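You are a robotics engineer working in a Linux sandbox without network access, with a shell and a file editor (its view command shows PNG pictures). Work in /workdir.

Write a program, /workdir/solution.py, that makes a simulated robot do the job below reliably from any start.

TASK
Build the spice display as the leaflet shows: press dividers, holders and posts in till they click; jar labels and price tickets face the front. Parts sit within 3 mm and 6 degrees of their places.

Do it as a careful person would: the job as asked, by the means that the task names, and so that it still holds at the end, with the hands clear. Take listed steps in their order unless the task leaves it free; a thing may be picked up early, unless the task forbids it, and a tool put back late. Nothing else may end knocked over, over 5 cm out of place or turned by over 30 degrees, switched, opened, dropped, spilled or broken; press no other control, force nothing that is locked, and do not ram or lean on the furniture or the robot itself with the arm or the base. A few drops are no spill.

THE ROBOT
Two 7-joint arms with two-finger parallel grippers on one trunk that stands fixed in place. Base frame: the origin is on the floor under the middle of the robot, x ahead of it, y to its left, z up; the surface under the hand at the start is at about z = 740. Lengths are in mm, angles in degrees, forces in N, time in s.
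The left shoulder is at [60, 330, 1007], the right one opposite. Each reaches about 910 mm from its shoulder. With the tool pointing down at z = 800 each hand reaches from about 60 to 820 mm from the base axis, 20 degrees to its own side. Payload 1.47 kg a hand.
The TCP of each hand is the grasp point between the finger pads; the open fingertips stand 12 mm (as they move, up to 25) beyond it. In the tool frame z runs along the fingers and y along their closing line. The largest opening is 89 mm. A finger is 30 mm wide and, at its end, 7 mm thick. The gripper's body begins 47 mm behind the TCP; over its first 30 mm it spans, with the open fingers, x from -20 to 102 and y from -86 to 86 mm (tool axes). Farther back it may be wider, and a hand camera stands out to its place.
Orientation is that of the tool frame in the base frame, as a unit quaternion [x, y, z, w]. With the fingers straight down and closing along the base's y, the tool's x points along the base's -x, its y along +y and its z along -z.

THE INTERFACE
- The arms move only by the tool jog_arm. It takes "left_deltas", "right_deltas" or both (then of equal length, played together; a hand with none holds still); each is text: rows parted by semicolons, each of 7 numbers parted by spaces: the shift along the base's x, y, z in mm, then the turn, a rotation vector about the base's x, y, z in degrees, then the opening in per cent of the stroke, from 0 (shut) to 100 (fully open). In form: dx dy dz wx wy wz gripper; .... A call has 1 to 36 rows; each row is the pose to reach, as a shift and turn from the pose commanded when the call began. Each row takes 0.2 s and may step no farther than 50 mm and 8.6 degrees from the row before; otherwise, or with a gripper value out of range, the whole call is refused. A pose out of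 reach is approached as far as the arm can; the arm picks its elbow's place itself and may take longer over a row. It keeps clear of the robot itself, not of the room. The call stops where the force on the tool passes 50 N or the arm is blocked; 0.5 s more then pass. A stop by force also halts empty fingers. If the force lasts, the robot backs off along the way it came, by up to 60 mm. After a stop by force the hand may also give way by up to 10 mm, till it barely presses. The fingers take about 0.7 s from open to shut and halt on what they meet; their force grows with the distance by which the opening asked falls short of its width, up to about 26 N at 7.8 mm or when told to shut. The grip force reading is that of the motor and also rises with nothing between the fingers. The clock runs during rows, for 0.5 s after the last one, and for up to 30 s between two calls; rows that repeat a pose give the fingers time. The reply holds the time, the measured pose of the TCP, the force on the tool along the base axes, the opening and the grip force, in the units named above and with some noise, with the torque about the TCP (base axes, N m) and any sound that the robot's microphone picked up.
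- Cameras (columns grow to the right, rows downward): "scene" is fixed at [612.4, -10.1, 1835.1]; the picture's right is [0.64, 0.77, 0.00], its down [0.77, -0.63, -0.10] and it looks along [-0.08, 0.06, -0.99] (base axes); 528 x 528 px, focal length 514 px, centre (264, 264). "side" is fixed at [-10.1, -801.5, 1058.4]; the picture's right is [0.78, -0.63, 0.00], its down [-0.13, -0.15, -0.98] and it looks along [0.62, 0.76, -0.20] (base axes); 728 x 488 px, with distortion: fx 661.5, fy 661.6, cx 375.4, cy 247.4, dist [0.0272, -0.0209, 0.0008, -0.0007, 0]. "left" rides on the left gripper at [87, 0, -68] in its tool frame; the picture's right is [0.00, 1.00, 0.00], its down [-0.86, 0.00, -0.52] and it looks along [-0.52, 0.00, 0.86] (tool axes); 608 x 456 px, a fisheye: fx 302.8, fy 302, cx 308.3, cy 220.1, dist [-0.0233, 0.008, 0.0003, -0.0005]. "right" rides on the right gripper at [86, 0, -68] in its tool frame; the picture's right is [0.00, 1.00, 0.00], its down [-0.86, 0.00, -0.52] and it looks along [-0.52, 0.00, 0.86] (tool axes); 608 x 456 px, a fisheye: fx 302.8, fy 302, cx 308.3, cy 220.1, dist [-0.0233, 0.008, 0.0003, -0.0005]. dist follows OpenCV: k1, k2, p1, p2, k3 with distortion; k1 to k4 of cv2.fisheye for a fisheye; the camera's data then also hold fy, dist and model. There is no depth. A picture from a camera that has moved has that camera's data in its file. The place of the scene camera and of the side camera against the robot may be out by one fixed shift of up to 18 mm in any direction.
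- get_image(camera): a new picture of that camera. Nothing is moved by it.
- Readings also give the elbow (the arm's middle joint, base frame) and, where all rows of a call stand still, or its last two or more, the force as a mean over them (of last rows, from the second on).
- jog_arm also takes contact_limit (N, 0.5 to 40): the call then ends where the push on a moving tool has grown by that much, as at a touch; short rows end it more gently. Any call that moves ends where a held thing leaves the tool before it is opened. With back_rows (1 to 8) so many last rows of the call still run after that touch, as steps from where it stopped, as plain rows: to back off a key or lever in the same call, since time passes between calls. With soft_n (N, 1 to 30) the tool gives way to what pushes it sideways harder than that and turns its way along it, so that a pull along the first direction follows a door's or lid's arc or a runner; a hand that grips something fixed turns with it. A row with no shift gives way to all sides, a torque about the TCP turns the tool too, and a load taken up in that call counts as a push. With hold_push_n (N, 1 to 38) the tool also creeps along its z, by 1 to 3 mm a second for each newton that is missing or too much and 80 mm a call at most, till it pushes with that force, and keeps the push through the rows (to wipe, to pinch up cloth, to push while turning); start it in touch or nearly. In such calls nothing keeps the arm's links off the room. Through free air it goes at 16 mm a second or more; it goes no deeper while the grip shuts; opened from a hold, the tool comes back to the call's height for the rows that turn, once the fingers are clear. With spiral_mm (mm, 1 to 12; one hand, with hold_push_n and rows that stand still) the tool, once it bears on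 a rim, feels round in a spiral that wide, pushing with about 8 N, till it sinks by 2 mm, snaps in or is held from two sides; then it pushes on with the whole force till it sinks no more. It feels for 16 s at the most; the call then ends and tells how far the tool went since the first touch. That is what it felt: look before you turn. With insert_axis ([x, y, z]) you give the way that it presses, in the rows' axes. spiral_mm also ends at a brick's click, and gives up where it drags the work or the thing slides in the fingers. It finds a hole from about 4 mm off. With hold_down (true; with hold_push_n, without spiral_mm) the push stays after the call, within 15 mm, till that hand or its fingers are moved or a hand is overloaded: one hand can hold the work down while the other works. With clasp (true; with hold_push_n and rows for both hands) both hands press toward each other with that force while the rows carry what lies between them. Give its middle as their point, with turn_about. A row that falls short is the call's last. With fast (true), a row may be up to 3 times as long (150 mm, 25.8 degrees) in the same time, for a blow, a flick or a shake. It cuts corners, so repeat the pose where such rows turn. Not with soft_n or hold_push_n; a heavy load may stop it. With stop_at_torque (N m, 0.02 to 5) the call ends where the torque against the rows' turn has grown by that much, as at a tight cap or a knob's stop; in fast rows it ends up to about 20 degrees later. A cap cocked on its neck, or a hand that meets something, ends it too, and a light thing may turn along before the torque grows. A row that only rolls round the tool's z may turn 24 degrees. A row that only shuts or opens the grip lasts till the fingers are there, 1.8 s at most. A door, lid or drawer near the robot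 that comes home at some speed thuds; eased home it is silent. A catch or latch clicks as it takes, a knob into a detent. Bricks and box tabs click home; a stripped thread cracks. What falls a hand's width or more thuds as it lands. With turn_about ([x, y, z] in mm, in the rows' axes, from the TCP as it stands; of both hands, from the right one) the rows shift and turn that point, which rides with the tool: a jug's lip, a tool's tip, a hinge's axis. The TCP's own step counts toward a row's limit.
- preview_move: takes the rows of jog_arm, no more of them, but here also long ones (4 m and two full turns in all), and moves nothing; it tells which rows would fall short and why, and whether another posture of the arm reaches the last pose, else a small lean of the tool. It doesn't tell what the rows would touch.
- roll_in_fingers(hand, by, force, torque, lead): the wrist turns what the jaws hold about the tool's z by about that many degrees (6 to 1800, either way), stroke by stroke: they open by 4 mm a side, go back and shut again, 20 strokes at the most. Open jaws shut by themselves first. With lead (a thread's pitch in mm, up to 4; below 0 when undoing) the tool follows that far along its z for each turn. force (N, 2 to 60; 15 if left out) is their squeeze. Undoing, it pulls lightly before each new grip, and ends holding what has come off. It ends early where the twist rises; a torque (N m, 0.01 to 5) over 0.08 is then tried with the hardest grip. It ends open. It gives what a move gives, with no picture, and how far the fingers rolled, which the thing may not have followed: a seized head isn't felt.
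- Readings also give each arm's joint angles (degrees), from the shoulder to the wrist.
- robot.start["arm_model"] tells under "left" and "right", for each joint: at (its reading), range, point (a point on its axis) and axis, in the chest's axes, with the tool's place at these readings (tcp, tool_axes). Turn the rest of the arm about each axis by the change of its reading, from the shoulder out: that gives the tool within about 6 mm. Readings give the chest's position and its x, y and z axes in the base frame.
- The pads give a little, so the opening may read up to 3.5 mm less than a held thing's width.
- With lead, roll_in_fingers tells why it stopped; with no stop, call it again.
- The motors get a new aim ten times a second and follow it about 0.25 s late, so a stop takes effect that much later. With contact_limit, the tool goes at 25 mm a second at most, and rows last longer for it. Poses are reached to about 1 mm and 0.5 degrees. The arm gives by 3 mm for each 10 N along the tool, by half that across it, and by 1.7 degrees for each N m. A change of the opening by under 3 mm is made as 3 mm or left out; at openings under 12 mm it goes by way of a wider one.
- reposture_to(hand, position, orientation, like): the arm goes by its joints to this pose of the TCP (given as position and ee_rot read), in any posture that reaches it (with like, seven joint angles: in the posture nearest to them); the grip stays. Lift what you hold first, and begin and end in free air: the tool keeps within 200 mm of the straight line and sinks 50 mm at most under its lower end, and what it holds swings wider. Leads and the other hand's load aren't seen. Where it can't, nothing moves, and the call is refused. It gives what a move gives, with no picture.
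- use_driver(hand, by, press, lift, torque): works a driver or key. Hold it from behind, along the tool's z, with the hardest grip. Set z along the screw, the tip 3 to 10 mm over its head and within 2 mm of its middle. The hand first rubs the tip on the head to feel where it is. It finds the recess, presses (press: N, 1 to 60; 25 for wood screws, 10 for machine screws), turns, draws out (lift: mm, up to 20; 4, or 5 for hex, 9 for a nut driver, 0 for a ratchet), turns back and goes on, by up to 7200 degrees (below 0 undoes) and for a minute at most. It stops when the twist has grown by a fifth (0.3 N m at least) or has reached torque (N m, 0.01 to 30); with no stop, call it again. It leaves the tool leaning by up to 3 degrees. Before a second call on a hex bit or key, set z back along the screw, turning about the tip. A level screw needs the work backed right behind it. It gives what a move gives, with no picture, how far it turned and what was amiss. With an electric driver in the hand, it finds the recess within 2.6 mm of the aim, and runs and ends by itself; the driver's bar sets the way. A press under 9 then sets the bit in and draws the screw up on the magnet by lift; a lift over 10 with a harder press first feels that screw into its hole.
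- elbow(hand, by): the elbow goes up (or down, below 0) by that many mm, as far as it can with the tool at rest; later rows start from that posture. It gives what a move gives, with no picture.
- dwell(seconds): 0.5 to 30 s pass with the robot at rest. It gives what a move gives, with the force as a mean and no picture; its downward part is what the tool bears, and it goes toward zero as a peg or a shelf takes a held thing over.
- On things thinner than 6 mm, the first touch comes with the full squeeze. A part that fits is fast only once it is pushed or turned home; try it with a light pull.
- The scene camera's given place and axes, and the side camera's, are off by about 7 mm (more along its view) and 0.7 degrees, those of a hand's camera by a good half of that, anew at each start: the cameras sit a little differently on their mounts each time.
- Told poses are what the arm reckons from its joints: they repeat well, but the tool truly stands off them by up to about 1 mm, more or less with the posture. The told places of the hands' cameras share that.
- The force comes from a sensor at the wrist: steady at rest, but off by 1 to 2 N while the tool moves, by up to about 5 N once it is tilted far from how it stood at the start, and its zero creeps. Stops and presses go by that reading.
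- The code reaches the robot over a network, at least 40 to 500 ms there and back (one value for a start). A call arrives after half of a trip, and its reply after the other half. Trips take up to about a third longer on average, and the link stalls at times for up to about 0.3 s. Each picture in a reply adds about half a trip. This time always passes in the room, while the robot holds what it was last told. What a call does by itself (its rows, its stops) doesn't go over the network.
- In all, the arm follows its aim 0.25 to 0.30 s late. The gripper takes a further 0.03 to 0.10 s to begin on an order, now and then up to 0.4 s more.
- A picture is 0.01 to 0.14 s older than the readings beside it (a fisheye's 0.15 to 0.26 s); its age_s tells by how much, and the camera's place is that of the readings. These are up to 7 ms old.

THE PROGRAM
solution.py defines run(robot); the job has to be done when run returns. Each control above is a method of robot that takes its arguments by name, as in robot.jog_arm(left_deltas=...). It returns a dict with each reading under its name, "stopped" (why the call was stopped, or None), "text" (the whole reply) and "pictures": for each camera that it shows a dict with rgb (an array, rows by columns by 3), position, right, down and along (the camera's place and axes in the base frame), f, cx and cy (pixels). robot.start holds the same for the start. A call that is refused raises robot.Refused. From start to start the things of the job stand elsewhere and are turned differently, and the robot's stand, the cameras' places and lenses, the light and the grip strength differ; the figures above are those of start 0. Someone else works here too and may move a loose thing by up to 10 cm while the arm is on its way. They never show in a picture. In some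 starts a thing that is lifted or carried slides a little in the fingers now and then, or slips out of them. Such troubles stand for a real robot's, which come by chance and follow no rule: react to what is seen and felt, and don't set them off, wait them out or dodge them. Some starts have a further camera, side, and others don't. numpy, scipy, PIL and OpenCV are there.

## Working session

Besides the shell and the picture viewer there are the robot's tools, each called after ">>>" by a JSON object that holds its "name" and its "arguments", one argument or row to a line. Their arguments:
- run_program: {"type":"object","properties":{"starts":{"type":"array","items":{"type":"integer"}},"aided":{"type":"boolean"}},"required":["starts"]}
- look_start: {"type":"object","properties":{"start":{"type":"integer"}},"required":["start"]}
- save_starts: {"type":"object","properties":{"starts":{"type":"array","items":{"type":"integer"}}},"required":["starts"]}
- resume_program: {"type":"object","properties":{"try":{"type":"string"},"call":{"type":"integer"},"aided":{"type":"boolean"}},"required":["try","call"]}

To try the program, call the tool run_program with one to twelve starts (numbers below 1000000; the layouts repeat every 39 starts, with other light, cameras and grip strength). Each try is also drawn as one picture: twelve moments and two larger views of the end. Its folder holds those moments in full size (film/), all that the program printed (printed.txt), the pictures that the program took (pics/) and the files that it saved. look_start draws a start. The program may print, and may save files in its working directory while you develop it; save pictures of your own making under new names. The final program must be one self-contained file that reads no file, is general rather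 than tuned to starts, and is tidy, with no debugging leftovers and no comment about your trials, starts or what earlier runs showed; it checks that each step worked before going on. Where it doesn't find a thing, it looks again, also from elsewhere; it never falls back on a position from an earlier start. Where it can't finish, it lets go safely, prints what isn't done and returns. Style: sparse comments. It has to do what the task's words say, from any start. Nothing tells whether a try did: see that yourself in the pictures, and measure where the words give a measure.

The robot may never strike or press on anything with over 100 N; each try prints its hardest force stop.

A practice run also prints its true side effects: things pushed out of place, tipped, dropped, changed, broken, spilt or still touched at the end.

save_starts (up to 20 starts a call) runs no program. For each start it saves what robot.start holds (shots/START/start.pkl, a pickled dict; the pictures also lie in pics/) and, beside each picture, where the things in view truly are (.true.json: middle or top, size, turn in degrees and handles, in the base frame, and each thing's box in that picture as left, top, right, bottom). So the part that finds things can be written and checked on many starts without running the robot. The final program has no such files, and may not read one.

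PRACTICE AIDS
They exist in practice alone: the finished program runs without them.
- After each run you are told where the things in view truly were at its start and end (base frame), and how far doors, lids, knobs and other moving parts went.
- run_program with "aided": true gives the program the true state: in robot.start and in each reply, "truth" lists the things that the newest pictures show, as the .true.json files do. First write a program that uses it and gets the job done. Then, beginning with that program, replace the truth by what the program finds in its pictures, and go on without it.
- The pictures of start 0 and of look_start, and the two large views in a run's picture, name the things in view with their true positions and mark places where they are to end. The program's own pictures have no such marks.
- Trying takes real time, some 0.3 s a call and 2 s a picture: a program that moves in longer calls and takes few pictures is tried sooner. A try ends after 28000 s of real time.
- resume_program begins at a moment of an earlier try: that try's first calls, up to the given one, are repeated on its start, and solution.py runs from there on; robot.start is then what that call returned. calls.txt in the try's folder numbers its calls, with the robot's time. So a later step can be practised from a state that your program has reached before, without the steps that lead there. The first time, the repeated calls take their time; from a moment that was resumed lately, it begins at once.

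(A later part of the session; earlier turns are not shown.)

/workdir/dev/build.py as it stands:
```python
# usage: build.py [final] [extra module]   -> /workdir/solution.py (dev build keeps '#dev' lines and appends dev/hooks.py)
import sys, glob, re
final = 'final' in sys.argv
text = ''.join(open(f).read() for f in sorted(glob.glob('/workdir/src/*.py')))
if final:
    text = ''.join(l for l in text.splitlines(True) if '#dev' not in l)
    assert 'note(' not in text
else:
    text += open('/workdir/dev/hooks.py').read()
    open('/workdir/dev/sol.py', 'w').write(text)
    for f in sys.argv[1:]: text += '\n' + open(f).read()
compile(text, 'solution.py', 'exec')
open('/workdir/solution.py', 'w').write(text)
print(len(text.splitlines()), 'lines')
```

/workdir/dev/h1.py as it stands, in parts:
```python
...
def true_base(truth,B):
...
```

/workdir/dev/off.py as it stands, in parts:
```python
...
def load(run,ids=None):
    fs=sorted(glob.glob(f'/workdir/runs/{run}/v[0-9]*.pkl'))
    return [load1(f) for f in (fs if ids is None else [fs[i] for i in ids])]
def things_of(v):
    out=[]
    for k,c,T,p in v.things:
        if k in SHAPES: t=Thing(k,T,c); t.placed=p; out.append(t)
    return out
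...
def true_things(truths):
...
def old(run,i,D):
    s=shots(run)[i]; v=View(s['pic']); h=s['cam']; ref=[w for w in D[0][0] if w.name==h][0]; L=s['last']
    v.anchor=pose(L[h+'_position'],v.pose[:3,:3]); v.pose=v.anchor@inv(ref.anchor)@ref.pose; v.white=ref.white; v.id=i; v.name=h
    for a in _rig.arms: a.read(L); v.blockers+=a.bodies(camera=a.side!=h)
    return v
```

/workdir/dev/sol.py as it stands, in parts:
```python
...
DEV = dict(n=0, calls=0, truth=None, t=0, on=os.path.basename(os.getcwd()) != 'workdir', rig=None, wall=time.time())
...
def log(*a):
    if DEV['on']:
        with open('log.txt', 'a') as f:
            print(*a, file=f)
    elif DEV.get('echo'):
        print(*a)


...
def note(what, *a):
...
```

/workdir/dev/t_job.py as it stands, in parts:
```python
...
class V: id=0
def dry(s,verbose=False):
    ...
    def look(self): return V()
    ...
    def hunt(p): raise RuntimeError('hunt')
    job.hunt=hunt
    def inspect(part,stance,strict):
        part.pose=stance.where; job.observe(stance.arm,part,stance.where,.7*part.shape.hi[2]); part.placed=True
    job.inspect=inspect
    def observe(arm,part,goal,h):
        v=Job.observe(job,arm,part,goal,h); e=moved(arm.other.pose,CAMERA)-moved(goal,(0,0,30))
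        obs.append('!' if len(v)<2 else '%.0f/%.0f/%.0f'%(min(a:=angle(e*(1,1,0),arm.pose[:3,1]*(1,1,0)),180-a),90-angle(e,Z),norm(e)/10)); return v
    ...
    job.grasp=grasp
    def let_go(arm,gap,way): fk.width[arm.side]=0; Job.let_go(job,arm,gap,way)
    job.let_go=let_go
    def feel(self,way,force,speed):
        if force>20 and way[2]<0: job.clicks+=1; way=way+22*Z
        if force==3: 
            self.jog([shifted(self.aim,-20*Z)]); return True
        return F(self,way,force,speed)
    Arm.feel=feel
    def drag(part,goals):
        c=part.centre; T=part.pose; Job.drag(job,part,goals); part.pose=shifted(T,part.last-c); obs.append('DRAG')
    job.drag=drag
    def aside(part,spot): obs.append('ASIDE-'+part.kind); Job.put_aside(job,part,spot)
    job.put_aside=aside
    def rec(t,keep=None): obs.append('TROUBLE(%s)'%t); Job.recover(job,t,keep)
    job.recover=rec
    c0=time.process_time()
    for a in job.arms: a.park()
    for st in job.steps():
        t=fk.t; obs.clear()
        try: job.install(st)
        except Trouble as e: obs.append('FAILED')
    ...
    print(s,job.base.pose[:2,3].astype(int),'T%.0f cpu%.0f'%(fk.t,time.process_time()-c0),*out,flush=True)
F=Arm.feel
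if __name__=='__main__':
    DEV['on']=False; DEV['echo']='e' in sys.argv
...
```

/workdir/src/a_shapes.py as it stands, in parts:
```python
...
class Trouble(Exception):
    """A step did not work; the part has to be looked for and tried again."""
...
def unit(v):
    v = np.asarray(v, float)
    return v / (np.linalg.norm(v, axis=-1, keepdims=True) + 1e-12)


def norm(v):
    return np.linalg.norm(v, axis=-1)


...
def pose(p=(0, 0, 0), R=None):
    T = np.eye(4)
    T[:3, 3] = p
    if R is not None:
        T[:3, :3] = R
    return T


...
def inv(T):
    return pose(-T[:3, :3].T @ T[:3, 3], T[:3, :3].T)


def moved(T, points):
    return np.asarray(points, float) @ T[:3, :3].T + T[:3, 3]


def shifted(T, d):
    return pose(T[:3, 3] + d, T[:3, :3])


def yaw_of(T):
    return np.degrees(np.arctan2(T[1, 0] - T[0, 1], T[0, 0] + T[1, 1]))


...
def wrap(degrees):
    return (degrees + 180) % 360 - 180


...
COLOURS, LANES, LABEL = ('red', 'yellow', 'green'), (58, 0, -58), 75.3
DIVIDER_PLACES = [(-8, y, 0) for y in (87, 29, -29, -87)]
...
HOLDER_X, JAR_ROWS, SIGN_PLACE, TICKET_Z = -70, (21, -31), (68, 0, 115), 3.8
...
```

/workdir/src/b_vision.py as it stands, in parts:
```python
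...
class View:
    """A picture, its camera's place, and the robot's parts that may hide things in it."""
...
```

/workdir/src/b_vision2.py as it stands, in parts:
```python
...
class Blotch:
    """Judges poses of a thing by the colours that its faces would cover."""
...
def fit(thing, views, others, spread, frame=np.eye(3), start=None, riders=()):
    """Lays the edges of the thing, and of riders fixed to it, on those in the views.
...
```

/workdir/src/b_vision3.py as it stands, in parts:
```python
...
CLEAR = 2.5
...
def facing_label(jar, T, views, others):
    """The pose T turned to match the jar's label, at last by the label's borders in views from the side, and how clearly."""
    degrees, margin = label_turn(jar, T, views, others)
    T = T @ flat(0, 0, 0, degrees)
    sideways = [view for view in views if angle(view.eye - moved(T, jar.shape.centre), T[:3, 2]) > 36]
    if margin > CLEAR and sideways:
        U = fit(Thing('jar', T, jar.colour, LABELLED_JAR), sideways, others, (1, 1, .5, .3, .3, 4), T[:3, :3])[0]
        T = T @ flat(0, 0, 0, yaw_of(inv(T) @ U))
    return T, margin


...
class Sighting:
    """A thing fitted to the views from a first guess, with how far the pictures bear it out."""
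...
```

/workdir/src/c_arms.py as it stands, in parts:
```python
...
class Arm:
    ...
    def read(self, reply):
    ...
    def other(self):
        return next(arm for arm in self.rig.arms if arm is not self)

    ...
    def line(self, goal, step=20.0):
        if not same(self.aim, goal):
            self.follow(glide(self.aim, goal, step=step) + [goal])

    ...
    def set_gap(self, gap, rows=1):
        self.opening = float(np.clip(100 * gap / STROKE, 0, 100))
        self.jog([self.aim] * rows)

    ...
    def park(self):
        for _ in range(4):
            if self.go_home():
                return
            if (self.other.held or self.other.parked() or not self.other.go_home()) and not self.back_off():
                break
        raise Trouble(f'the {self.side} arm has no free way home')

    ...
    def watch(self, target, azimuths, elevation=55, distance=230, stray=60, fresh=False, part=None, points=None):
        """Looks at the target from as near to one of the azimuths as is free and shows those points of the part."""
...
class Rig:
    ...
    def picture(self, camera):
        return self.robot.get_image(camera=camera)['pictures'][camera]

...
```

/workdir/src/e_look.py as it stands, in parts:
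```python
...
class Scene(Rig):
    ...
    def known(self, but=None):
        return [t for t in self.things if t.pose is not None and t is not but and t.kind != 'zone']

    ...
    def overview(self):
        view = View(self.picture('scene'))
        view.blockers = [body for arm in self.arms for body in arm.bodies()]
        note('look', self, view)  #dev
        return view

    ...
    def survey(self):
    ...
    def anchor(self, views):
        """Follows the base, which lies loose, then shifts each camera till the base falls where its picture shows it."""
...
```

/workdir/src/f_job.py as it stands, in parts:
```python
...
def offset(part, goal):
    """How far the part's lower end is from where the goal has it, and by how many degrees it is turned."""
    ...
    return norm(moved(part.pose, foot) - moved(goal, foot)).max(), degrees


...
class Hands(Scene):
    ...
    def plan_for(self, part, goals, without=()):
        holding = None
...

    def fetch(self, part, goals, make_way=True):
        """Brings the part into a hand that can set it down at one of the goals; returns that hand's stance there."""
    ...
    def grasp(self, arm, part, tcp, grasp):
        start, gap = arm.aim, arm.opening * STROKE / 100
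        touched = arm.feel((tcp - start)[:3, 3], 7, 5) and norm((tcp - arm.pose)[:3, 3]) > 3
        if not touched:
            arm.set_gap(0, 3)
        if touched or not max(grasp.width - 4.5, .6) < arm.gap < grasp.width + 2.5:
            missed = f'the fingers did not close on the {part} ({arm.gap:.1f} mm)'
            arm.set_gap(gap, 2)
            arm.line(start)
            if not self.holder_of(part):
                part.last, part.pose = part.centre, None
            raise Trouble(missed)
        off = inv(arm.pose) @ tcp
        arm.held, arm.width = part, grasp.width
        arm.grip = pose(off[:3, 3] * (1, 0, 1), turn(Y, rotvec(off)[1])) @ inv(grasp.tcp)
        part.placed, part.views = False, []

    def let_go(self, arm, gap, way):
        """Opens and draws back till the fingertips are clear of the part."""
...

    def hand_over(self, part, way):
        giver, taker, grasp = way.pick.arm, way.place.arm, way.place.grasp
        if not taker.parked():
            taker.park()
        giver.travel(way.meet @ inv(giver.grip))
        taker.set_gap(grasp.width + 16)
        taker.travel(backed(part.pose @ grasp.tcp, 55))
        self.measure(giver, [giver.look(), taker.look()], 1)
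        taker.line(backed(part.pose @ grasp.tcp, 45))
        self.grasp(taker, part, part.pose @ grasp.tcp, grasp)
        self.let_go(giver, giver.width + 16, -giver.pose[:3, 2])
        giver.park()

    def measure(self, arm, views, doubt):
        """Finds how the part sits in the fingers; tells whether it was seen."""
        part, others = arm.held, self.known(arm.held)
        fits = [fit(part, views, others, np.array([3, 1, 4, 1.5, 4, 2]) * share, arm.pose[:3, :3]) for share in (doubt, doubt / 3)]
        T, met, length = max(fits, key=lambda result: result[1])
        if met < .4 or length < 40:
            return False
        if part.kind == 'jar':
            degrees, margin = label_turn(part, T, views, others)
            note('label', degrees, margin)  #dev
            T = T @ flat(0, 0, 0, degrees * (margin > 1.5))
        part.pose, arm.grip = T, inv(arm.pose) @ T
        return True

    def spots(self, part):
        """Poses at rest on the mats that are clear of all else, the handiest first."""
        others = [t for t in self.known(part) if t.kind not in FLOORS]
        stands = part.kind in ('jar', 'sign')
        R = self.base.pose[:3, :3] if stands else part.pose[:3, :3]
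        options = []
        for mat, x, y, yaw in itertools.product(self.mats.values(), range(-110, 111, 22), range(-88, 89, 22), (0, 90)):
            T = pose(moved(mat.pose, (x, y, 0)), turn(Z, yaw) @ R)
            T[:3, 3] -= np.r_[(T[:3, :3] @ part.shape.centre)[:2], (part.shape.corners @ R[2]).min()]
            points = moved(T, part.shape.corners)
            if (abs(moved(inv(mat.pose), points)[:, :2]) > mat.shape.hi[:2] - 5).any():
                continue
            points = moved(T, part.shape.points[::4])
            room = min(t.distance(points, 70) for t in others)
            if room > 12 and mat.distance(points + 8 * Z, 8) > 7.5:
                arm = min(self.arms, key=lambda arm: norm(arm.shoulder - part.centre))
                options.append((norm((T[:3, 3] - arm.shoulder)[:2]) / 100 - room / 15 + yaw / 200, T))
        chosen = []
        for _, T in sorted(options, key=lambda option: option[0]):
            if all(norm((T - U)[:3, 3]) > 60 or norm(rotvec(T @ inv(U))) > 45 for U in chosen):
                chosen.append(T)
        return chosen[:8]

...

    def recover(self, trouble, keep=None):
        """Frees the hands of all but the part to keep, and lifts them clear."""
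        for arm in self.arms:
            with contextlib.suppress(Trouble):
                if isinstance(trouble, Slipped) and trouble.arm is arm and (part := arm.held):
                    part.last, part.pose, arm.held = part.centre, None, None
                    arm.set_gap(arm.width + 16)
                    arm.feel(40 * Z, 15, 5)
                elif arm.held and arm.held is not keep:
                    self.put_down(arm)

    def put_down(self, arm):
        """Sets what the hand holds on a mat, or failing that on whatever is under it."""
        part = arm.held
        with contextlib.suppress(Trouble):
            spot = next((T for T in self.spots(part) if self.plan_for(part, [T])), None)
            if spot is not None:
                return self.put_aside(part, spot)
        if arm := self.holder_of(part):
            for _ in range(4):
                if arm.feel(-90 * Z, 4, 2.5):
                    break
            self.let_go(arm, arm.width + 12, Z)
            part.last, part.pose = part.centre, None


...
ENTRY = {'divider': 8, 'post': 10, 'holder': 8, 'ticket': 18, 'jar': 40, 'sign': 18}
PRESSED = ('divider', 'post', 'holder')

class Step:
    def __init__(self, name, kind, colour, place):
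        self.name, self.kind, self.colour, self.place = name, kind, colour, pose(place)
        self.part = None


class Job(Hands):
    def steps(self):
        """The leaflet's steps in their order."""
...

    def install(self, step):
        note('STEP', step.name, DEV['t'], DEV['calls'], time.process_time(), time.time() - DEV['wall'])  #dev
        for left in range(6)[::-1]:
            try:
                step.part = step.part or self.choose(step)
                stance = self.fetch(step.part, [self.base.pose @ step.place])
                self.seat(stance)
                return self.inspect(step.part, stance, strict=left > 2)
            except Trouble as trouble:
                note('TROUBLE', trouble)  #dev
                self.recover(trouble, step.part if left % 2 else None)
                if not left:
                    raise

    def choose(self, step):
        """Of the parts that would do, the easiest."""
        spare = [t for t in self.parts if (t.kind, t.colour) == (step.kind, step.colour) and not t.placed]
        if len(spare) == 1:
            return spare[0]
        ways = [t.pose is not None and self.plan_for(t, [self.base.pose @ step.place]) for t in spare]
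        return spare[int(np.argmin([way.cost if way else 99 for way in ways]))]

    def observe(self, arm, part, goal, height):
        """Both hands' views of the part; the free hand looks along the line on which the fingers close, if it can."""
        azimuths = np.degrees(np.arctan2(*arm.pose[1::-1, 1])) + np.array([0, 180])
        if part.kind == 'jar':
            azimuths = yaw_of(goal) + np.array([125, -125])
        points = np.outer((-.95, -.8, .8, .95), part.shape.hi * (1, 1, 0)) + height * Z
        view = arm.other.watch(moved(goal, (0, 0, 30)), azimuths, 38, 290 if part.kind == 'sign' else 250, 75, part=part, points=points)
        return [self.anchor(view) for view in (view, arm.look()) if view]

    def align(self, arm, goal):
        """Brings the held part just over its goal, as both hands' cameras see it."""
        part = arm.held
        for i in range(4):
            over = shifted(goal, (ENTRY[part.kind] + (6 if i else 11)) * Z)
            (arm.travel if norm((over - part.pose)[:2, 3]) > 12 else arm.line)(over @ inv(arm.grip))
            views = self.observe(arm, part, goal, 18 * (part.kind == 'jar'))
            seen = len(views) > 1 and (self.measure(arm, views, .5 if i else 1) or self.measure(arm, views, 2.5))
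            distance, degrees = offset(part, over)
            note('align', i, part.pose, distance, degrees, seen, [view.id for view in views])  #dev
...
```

```bash
cd /workdir; python3 - <<'EOF'
def sub(path, old, new):
    s=open(path).read(); assert s.count(old)==1,(path,old[:60],s.count(old)); open(path,'w').write(s.replace(old,new))
sub('src/b_vision3.py',"T[:3, 2]) > 36]","T[:3, 2]) > 33]")
F='src/f_job.py'
sub(F,"        arm.held, arm.width = part, grasp.width\n","        arm.held, arm.width, arm.sag = part, grasp.width, np.zeros(3)\n")
sub(F,"self.measure(giver, [giver.look(), taker.look()], 1)","self.measure(giver, [taker.look(), giver.look()])")
s=open(F).read()
a=s.index('    def measure(self'); b=s.index('    def spots(self')
s=s[:a]+'''    def measure(self, arm, views):
        """Finds how the part sits in the fingers, whose own view comes last; tells whether all of that was seen."""
        part, others, own = arm.held, self.known(arm.held), views[-1]
        start, sight = shifted(part.pose, own.sag - arm.sag), unit(part.centre - own.eye)
        for doubt in (1, 3):
            spread = doubt * np.array([2, .4, 2.5, .3, 3, .3])
            T, met, length = max((fit(part, views, others, spread, arm.pose[:3, :3], shifted(start, d * doubt * sight))
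                                  for d in (0, 3, -3)), key=lambda result: result[1])
            if met > .55 and length > 40:
                break
        else:
            return False
        margin = np.inf
        if part.kind == 'jar':
            U, margin = facing_label(part, T, views, others)
            note('label', yaw_of(inv(T) @ U), margin)  #dev
            T = U if margin > CLEAR else T
        part.pose, arm.grip, arm.sag = T, inv(arm.pose) @ T, own.sag
        return margin > CLEAR

'''+s[b:]
a=s.index('    def recover(self'); b=s.index('    def put_down(self')
s=s[:a]+'''    def recover(self, trouble=None, keep=None):
        """Frees the hands of all but the part to keep, and takes the free ones out of the way."""
        for arm in sorted(self.arms, key=lambda arm: not (isinstance(trouble, Slipped) and trouble.arm is arm)):
            with contextlib.suppress(Trouble):
                if isinstance(trouble, Slipped) and trouble.arm is arm and (part := arm.held):
                    part.last, part.pose, arm.held = part.centre, None, None
                    arm.set_gap(arm.width + 16)
                    arm.feel(40 * Z, 15, 5)
                elif arm.held and arm.held is not keep:
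                    self.put_down(arm)
        for arm in self.arms:
            with contextlib.suppress(Trouble):
                if not arm.held and not isinstance(trouble, Slipped):
                    arm.park()

'''+s[b:]
a=s.index('    def install(self')
s=s[:a]+'''    def install(self, step):
        note('STEP', step.name, DEV['t'], DEV['calls'], time.process_time(), time.time() - DEV['wall'])  #dev
        for left in range(6)[::-1]:
            try:
                step.part = step.part or self.choose(step)
                stance = self.fetch(step.part, [self.base.pose @ step.place])
                place = inv(self.base.pose) @ stance.where
                self.seat(stance.arm, place, stance.gap)
                if not step.done():
                    self.inspect(stance.arm, step.part, place, .7 if left > 2 else 1)
            except Trouble as trouble:
                note('TROUBLE', trouble)  #dev
                self.recover(trouble, step.part if left % 2 else None)
                if not left and not step.done():
                    raise
            if step.done():
                return

    def choose(self, step):
        """Of the parts that would do, the easiest."""
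        spare = [t for t in self.parts if (t.kind, t.colour) == (step.kind, step.colour) and not t.placed]
        if len(spare) == 1:
            return spare[0]
        ways = [t.pose is not None and self.plan_for(t, [self.base.pose @ step.place]) for t in spare]
        return spare[int(np.argmin([way.cost if way else 99 for way in ways]))]

    def observe(self, arm, part, place, height, again=0):
        """Both hands' views of the part; the free hand looks along the line on which the fingers close, if it can."""
        goal = self.base.pose @ place
        azimuths = np.degrees(np.arctan2(*arm.pose[1::-1, 1])) + np.array([0, 180])
        if part.kind == 'jar':
            azimuths = yaw_of(goal) + np.array([125, -125])
        points = np.outer((-.95, -.8, .8, .95), part.shape.hi * (1, 1, 0)) + height * Z
        view = arm.other.watch(moved(goal, (0, 0, 30)), azimuths + (0, 40, -40)[again % 3], 38, WATCH_FROM[part.kind], 75,
                               again > 0, part, points)
        return self.anchor([view for view in (view, arm.look()) if view])

    def over(self, place, height):
        return shifted(self.base.pose @ place, height * Z)

    def align(self, arm, place):
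        """Brings the held part just over its place, as both hands' cameras see it."""
        part, misses = arm.held, 0
        for i in range(4):
            height = ENTRY[part.kind] + (6 if i else 11)
            far = norm((self.over(place, height) - part.pose)[:2, 3]) > 12
            (arm.travel if far else arm.line)(self.over(place, height) @ inv(arm.grip))
            views = self.observe(arm, part, place, 18 * (part.kind == 'jar'), misses)
            seen = len(views) > 1 and self.measure(arm, views)
            distance, degrees = offset(part, self.over(place, height))
            note('align', i, part.pose, distance, degrees, seen, [view.id for view in views])  #dev
            if degrees > 10:
                raise Trouble(f'the {part} has turned in the fingers')
            if seen and distance < 2.5 and degrees < 2.5:
                break
            misses += not seen
        arm.line(self.over(place, ENTRY[part.kind] + 3) @ inv(arm.grip))

    def seat(self, arm, place, gap):
        """Lowers the held part into its place, presses it till it clicks if it is of that kind, and lets go."""
        part, pressed = arm.held, arm.held.kind in PRESSED
        height = lambda: part.pose[2, 3] - self.over(place, 0)[2, 3]
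        for attempt in range(4):
            self.align(arm, place)
            clicks = self.clicks
            if part.kind == 'jar':
                if not arm.feel((4 - height()) * Z, 4, 4):
                    if len(views := self.observe(arm, part, place, 50)) > 1:
                        self.measure(arm, views)
                    note('low', part.pose, offset(part, self.over(place, 4)), [view.id for view in views])  #dev
                    arm.line(self.over(place, 2.5) @ inv(arm.grip), 3)
                    arm.feel(-(height() + .8) * Z, 4, 1)
            elif attempt or part.kind == 'holder':
                arm.jog([arm.aim] * 3, hold_push_n=28 if pressed else 8, spiral_mm=2 + attempt + (not attempt), insert_axis=[0, 0, -1])
            elif pressed:
                arm.feel(-(height() + 24) * Z, 22, 1.5)
            else:
                arm.feel(-(height() + .8) * Z, 5, 1.5)
            home = self.clicks > clicks if pressed else height() < 3
            note('seat', part, home, part.pose, self.over(place, 0))  #dev
            # A pressed part that resists a light pull is fast, even if no click was heard.
            if home or arm.feel((ENTRY[part.kind] + 10 - height()) * Z, 6, 2) and pressed and height() < 3:
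                part.pose, part.placed = self.over(place, 0), pressed
                return self.let_go(arm, gap, Z)
        raise Trouble(f'the {part} would not go in')

    def inspect(self, arm, part, place, leeway):
        """Checks by sight that a part that was set down is within that share of the allowed 3 mm and 6 degrees."""
        for again in range(3):
            views, others = self.observe(arm, part, place, .7 * part.shape.hi[2], again), self.known(part)
            seen = Sighting(Blotch(part, views, others), others, self.over(place, 0), (2, 2, .3, 1, 1, 2))
            if seen.worth > .55:
                part.pose, part.views = seen.pose, views
                break
        else:
            part.last = part.centre
            self.hunt(part)
        if part.kind == 'jar':
            T, margin = facing_label(part, part.pose, part.views, self.known(part))
            note('label', yaw_of(inv(part.pose) @ T), margin)  #dev
            part.pose = T if margin > CLEAR else part.pose
        distance, degrees = offset(part, self.over(place, 0))
        note('inspect', part, part.pose, distance, degrees, seen.worth, [view.id for view in views])  #dev
        if distance > 3 * leeway or degrees > 6 * leeway:
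            raise Trouble(f'the {part} is off its place')
        part.placed = True


def run(robot):
    job, steps = Job(robot), []
    try:
        job.survey()
        steps = job.steps()
        for step in steps:
            job.install(step)
        print('The display is built.')
    except Trouble as trouble:
        print(f'Stopped: {trouble}. Not done:', ', '.join(step.name for step in steps if not step.done()) or 'all steps')
    finally:
        note('END', DEV['t'], DEV['calls'], time.process_time(), time.time() - DEV['wall'])  #dev
        job.recover()
'''
open(F,'w').write(s)
sub(F,"        self.part = None\n","        self.part = None\n\n    def done(self):\n        return bool(self.part and self.part.placed)\n")
sub(F,"PRESSED = (","WATCH_FROM = {'divider': 230, 'post': 240, 'holder': 190, 'ticket': 190, 'jar': 230, 'sign': 290}\nPRESSED = (")
T='dev/t_job.py'
sub(T,'''    def inspect(part,stance,strict):
        part.pose=stance.where; job.observe(stance.arm,part,stance.where,.7*part.shape.hi[2]); part.placed=True''','''    def inspect(arm,part,place,strict):
        job.observe(arm,part,place,.7*part.shape.hi[2]); part.placed=True''')
sub(T,'''    def observe(arm,part,goal,h):
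        v=Job.observe(job,arm,part,goal,h); e=''','''    def observe(arm,part,place,h,again=0):
        goal=job.base.pose@place; v=Job.observe(job,arm,part,place,h,again); e=''')
sub(T,"if force>20 and way[2]<0: job.clicks+=1; way=way+22*Z","if force>20 and way[2]<0: job.clicks+=1; way=way+24*Z")
sub(T,"    Arm.feel=feel\n","""    Arm.feel=feel
    def jog(self,poses,**o):
        if 'spiral_mm' in o: job.clicks+=1; return J(self,[shifted(self.aim,-11*Z)])
        return J(self,poses,**o)
    Arm.jog=jog
""")
sub(T,"F=Arm.feel\n","F=Arm.feel; J=Arm.jog\n")
EOF
python3 dev/build.py; cd dev; (python3 t_job.py 0 2 4 7 10 > /tmp/a.txt &  python3 t_job.py 13 17 20 21 26 >/tmp/b.txt; wait); cut -c1-600 /tmp/a.txt /tmp/b.txt
```

```text
2111 lines
0 [568  10] T777 cpu57
2 [668 -40] T767 cpu51 holder 2 71s ASIDE-sign 15/28/29; front yellow jar 60s ASIDE-jar 35/28/23 50/38/28;
4 [518  60] T800 cpu67 holder 3 62s ASIDE-sign 15/38/29;
7 [568  60] T724 cpu63 holder 3 58s ASIDE-sign 0/28/24;
10 [618  60] T737 cpu49 holder 3 98s ASIDE-sign 0/38/29; front green jar 39s 35/28/23 !;
13 [618  60] T668 cpu44
17 [568  10] T692 cpu35
20 [568  10] T702 cpu41
21 [568 110] T712 cpu40
26 [468 -90] T730 cpu47
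```

```bash
cd /workdir; cat dev/h1.py | sed -n 1,45p; ls runs/012_start0 | grep -v '^v' ; python3 - <<'EOF'
import pickle,glob
d=pickle.load(open(sorted(glob.glob('/workdir/runs/012_start0/v*.pkl'))[-1],'rb'))
print(d['truth'][:2] if isinstance(d['truth'],list) else str(d['truth'])[:800])
EOF
```

```text
from off import *
import re
def true_base(truth,B):
    src=[];dst=[]
    for t in true_things([truth]):
        if t.kind in('divider','holder') and abs(t.pose[2,3]-758)<1.6 and t.tilt<2:
            q=moved(inv(B),t.pose[:3,3]); P=np.array(DIVIDER_PLACES if t.kind=='divider' else [(HOLDER_X,y,0) for y in LANES],float)
            i=norm(P-q).argmin()
            if norm(P[i]-q)<6: src.append(P[i]); dst.append(q)
    if len(src)<3: return B
    src,dst=np.array(src),np.array(dst)
    x=least_squares(lambda x:np.r_[(moved(flat(x[0],x[1],0,x[2]),src)-dst)[:,:2].ravel(),x*.3],np.zeros(3)).x
    return B@flat(x[0],x[1],0,x[2])
def cases(runs,kinds,tag='align'):
    for run in runs:
        for l in open(f'../runs/{run}/log.txt'):
            if l.startswith(tag):
                ids=eval(l[l.rindex('['):]); 
                if len(ids)<2: continue
                V=load(run,ids); v=V[-1]; th=things_of(v); things=[x for x in v.things if x[0] in SHAPES]
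                if tag=='align':
                    side=[i for i,a in enumerate(v.arms) if a[3] is not None]
                    if not side: continue
                    k,c,T,p=v.things[v.arms[side[0]][3]]
                    if k not in kinds: continue
                    part=next(t for t in th if t.pose is not None and np.allclose(t.pose,T)); tool=v.arms[side[0]][0]
                base=next(t for t in th if t.kind=='base'); truth=(V[0].truth or [])+(V[1].truth or [])
                tt=min((t for t in true_things([v.truth]) if (t.kind,t.colour)==(k,c)),key=lambda t:norm(t.mid-part.centre),default=None)
                if tt is None or norm(tt.mid-part.centre)>15: tt=None
                yield run,ids,V,[t for t in th if t.pose is not None],base,part,tool,tt,true_base(v.truth,base.pose)
RUNS=['012_start0','012_start13','012_start17','012_start2']
H={'jar':42,'divider':16,'holder':6,'ticket':18,'sign':27.5}
def err(T,B,tt,TB):
    mine=moved(inv(B)@T,(0,0,H[tt.kind])); true=moved(inv(TB),tt.mid)
    y=wrap(yaw_of(inv(B)@T)-yaw_of(inv(TB)@tt.pose))
    if tt.kind in('divider','holder','sign'): y=wrap(2*y)/2
    return np.r_[mine-true,y,angle(T[:3,2],Z)-tt.tilt]
def summary(name,E):
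    E=np.array(E); print('%-22s n%d mean'%(name,len(E)),E.mean(0).round(2),'sd',E.std(0).round(2),'max',abs(E).max(0).round(1))
def clean(part,tool):
    G=inv(tool)@part.pose; R=G[:3,:3]
    if part.kind in ROUND: a=R[:,2]; b=unit(a*(1,0,1))
    else: a=max((s*R[:,i] for i in range(3) for s in(1,-1)),key=lambda a:a[1]); b=Y
    Q=Rotation.align_vectors([b],[a])[0].as_matrix(); c=moved(G,part.shape.centre*(0,0,1)); G=pose(c*(1,0,1)-Q@R@(part.shape.centre*(0,0,1)),Q@R)
    return tool@G
calls.txt
film
film.png
log.txt
pics
printed.txt
solution.py
[{'name': 'header sign', 'centre': [635.0, 12.0, 901.0], 'size': [178.0, 18.0, 55.0], 'yaw': -90.0, 'tilt': 0, 'foot_top_z': [873.0, 928.0]}, {'name': 'red price ticket', 'centre': [497.0, 69.0, 780.0], 'size': [44.0, 2.0, 36.0], 'yaw': -89.0, 'tilt': 0, 'foot_top_z': [762.0, 798.0]}]
```

```bash
cd /workdir; grep -n "def true_things" -A22 dev/off.py; python3 - <<'EOF'
def sub(path, old, new):
    s=open(path).read(); assert s.count(old)==1,(path,old[:60],s.count(old)); open(path,'w').write(s.replace(old,new))
sub('src/f_job.py','''        note('END', DEV['t'], DEV['calls'], time.process_time(), time.time() - DEV['wall'])  #dev
        job.recover()
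''','''        DEV['until'] = 1e9  #dev
        job.recover()
        note('END', DEV['t'], DEV['calls'], time.process_time(), time.time() - DEV['wall'])  #dev
        job.overview()  #dev
        View(job.picture('left')); job.arms[0].look()  #dev
''')
sub('src/f_job.py',"        View(job.picture('left')); job.arms[0].look()  #dev\n","")
EOF
cat > dev/res.py <<'EOF'
# summary of runs: python3 res.py 013
from h1 import *
import glob,sys,os
for d in sorted(glob.glob(f'../runs/{sys.argv[1]}_*'),key=lambda d:int(d.split('start')[1])):
    run=os.path.basename(d); L=open(d+'/log.txt').read().split('\n')
    end=[l for l in L if l.startswith('END')]; step=None; ev=[]
    for l in L:
        if l.startswith('STEP'): step=' '.join(l.split()[1:-4]); last=l
        elif l.startswith(('TROUBLE','SKIP')): ev.append(f'[{step}] {l[:70]}')
        elif l.startswith(('aside','drag','audit')): ev.append(f'[{step}] '+l.split('(')[0][:40])
        elif l.startswith('seat') and 'False' in l: ev.append(f'[{step}] miss')
        elif l.startswith('align') and 'False' in l: ev.append(f'[{step}] unseen')
    print(run,end[0] if end else 'running '+(last if step else ''))
    if ev: print('   ',*[e if ev.count(e)==1 else f'{e} x{ev.count(e)}' for i,e in enumerate(ev) if e not in ev[:i]],sep=' | ')
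    if not end: continue
    v=load(run,[int(sorted(glob.glob(d+'/v*.pkl'))[-1][-7:-4])])[0]
    if not v.truth: continue
    base=next(t for t in things_of(v) if t.kind=='base'); TB=true_base(v.truth,base.pose); out=[]
    for t in true_things([v.truth]):
        P={'jar':[(x,y,42) for x in JAR_ROWS for y in LANES],'ticket':[(HOLDER_X,y,22) for y in LANES],'sign':[(68,0,142.5)],
           'holder':[(HOLDER_X,y,6) for y in LANES],'divider':[(x,y,16) for x,y,_ in DIVIDER_PLACES]}.get(t.kind)
        if not P: continue
        q=moved(inv(TB),t.mid); e=min((q-p for p in P),key=norm); y=wrap(yaw_of(inv(TB)@t.pose))
        if t.kind in('divider','holder','sign'): y=wrap(2*y)/2
        if t.kind=='jar' or norm(e)>1.8 or abs(y)>2.5 or t.tilt>2: out.append('%s%s %.1f/%.0f%s'%((t.colour or '')[:1],t.kind[:1].upper(),norm(e),y,'/t%.0f'%t.tilt if t.tilt>1 else ''))
    print('    n%d'%len(v.truth),*out)
EOF
python3 dev/build.py; cd dev; python3 res.py 012
```

```text
38:def true_things(truths):
39-    T={}
40-    for L in truths:
41-        for t in L or []: T[(t['name'],tuple(t['centre']))]=t
42-    out=[]
43-    for t in T.values():
44-        if t['name'] in NAMES:
45-            k,c,h=NAMES[t['name']]; x=Thing(k,flat(*t['centre'][:2],t['centre'][2]-h,t['yaw']+90),c); x.tilt=t['tilt']; x.mid=np.array(t['centre']); out.append(x)
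46-    return out
47-def true_mats(things):
48-    d=[t for t in things if t.kind=='divider']; k=[t for t in things if t.kind=='ticket']
49-    return [Thing(n,flat(*np.mean([t.pose[:3,3] for t in L],0)[:2],752,yaw_of(L[0].pose))@flat(x,0,0)) for n,L,x in (('parts mat',d,80),('jar mat',k,100))]
50-from cam import shots
51-def old(run,i,D):
52-    s=shots(run)[i]; v=View(s['pic']); h=s['cam']; ref=[w for w in D[0][0] if w.name==h][0]; L=s['last']
53-    v.anchor=pose(L[h+'_position'],v.pose[:3,:3]); v.pose=v.anchor@inv(ref.anchor)@ref.pose; v.white=ref.white; v.id=i; v.name=h
54-    for a in _rig.arms: a.read(L); v.blockers+=a.bodies(camera=a.side!=h)
55-    return v
2113 lines
012_start0 END 1345.8 535 111.59 1847.19
    | [post 1] TROUBLE the right arm fell short | [holder 1] miss | [holder 2] miss | [holder 3] drag holder [-15.56 -15.56   0.  ] | [holder 3] miss | [back red jar] TROUBLE the right arm fell short x2
    n16 rJ 0.7/-74 rJ 0.9/7 yJ 0.4/6 yJ 2.3/1 gJ 2.2/5 gJ 4.0/6
012_start2 END 1094.4 494 124.13 1579.8
    | [holder 2] aside sign  | [holder 3] miss | [front yellow jar] aside yellow jar 
    n16 rJ 1.0/2 rJ 1.0/0 yJ 0.2/7 yJ 1.4/1 gJ 1.0/3 gJ 0.2/-1
012_start13 END 1164.4 553 113.45 1752.52
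    | [post 1] TROUBLE the right arm fell short | [holder 1] miss | [holder 2] miss | [yellow ticket] miss | [front green jar] TROUBLE the green jar slipped out of the fingers | [front yellow jar] miss | [sign] miss x3
    n16 rJ 0.9/-0 rJ 1.3/5 yJ 0.7/7 yJ 1.4/4 gJ 1.4/3 gJ 1.9/-2
012_start17 END 1254.5 549 123.95 1811.03
    | [divider 4] miss | [holder 1] miss x3 | [holder 2] miss | [red ticket] TROUBLE the red ticket slipped out of the fingers | [red ticket] miss | [yellow ticket] miss | [green ticket] miss
    n16 rJ 1.3/2 rJ 1.4/0 yJ 0.9/6 yJ 2.3/4 gJ 1.2/4 gJ 0.3/2
```

```bash
cd /workdir
(for i in $(seq 1 100); do free -m | awk 'NR==2{printf "%s ",$3}'; sleep 30; done > /tmp/mem.txt 2>&1 &) ; echo ok
```

```text
ok
```

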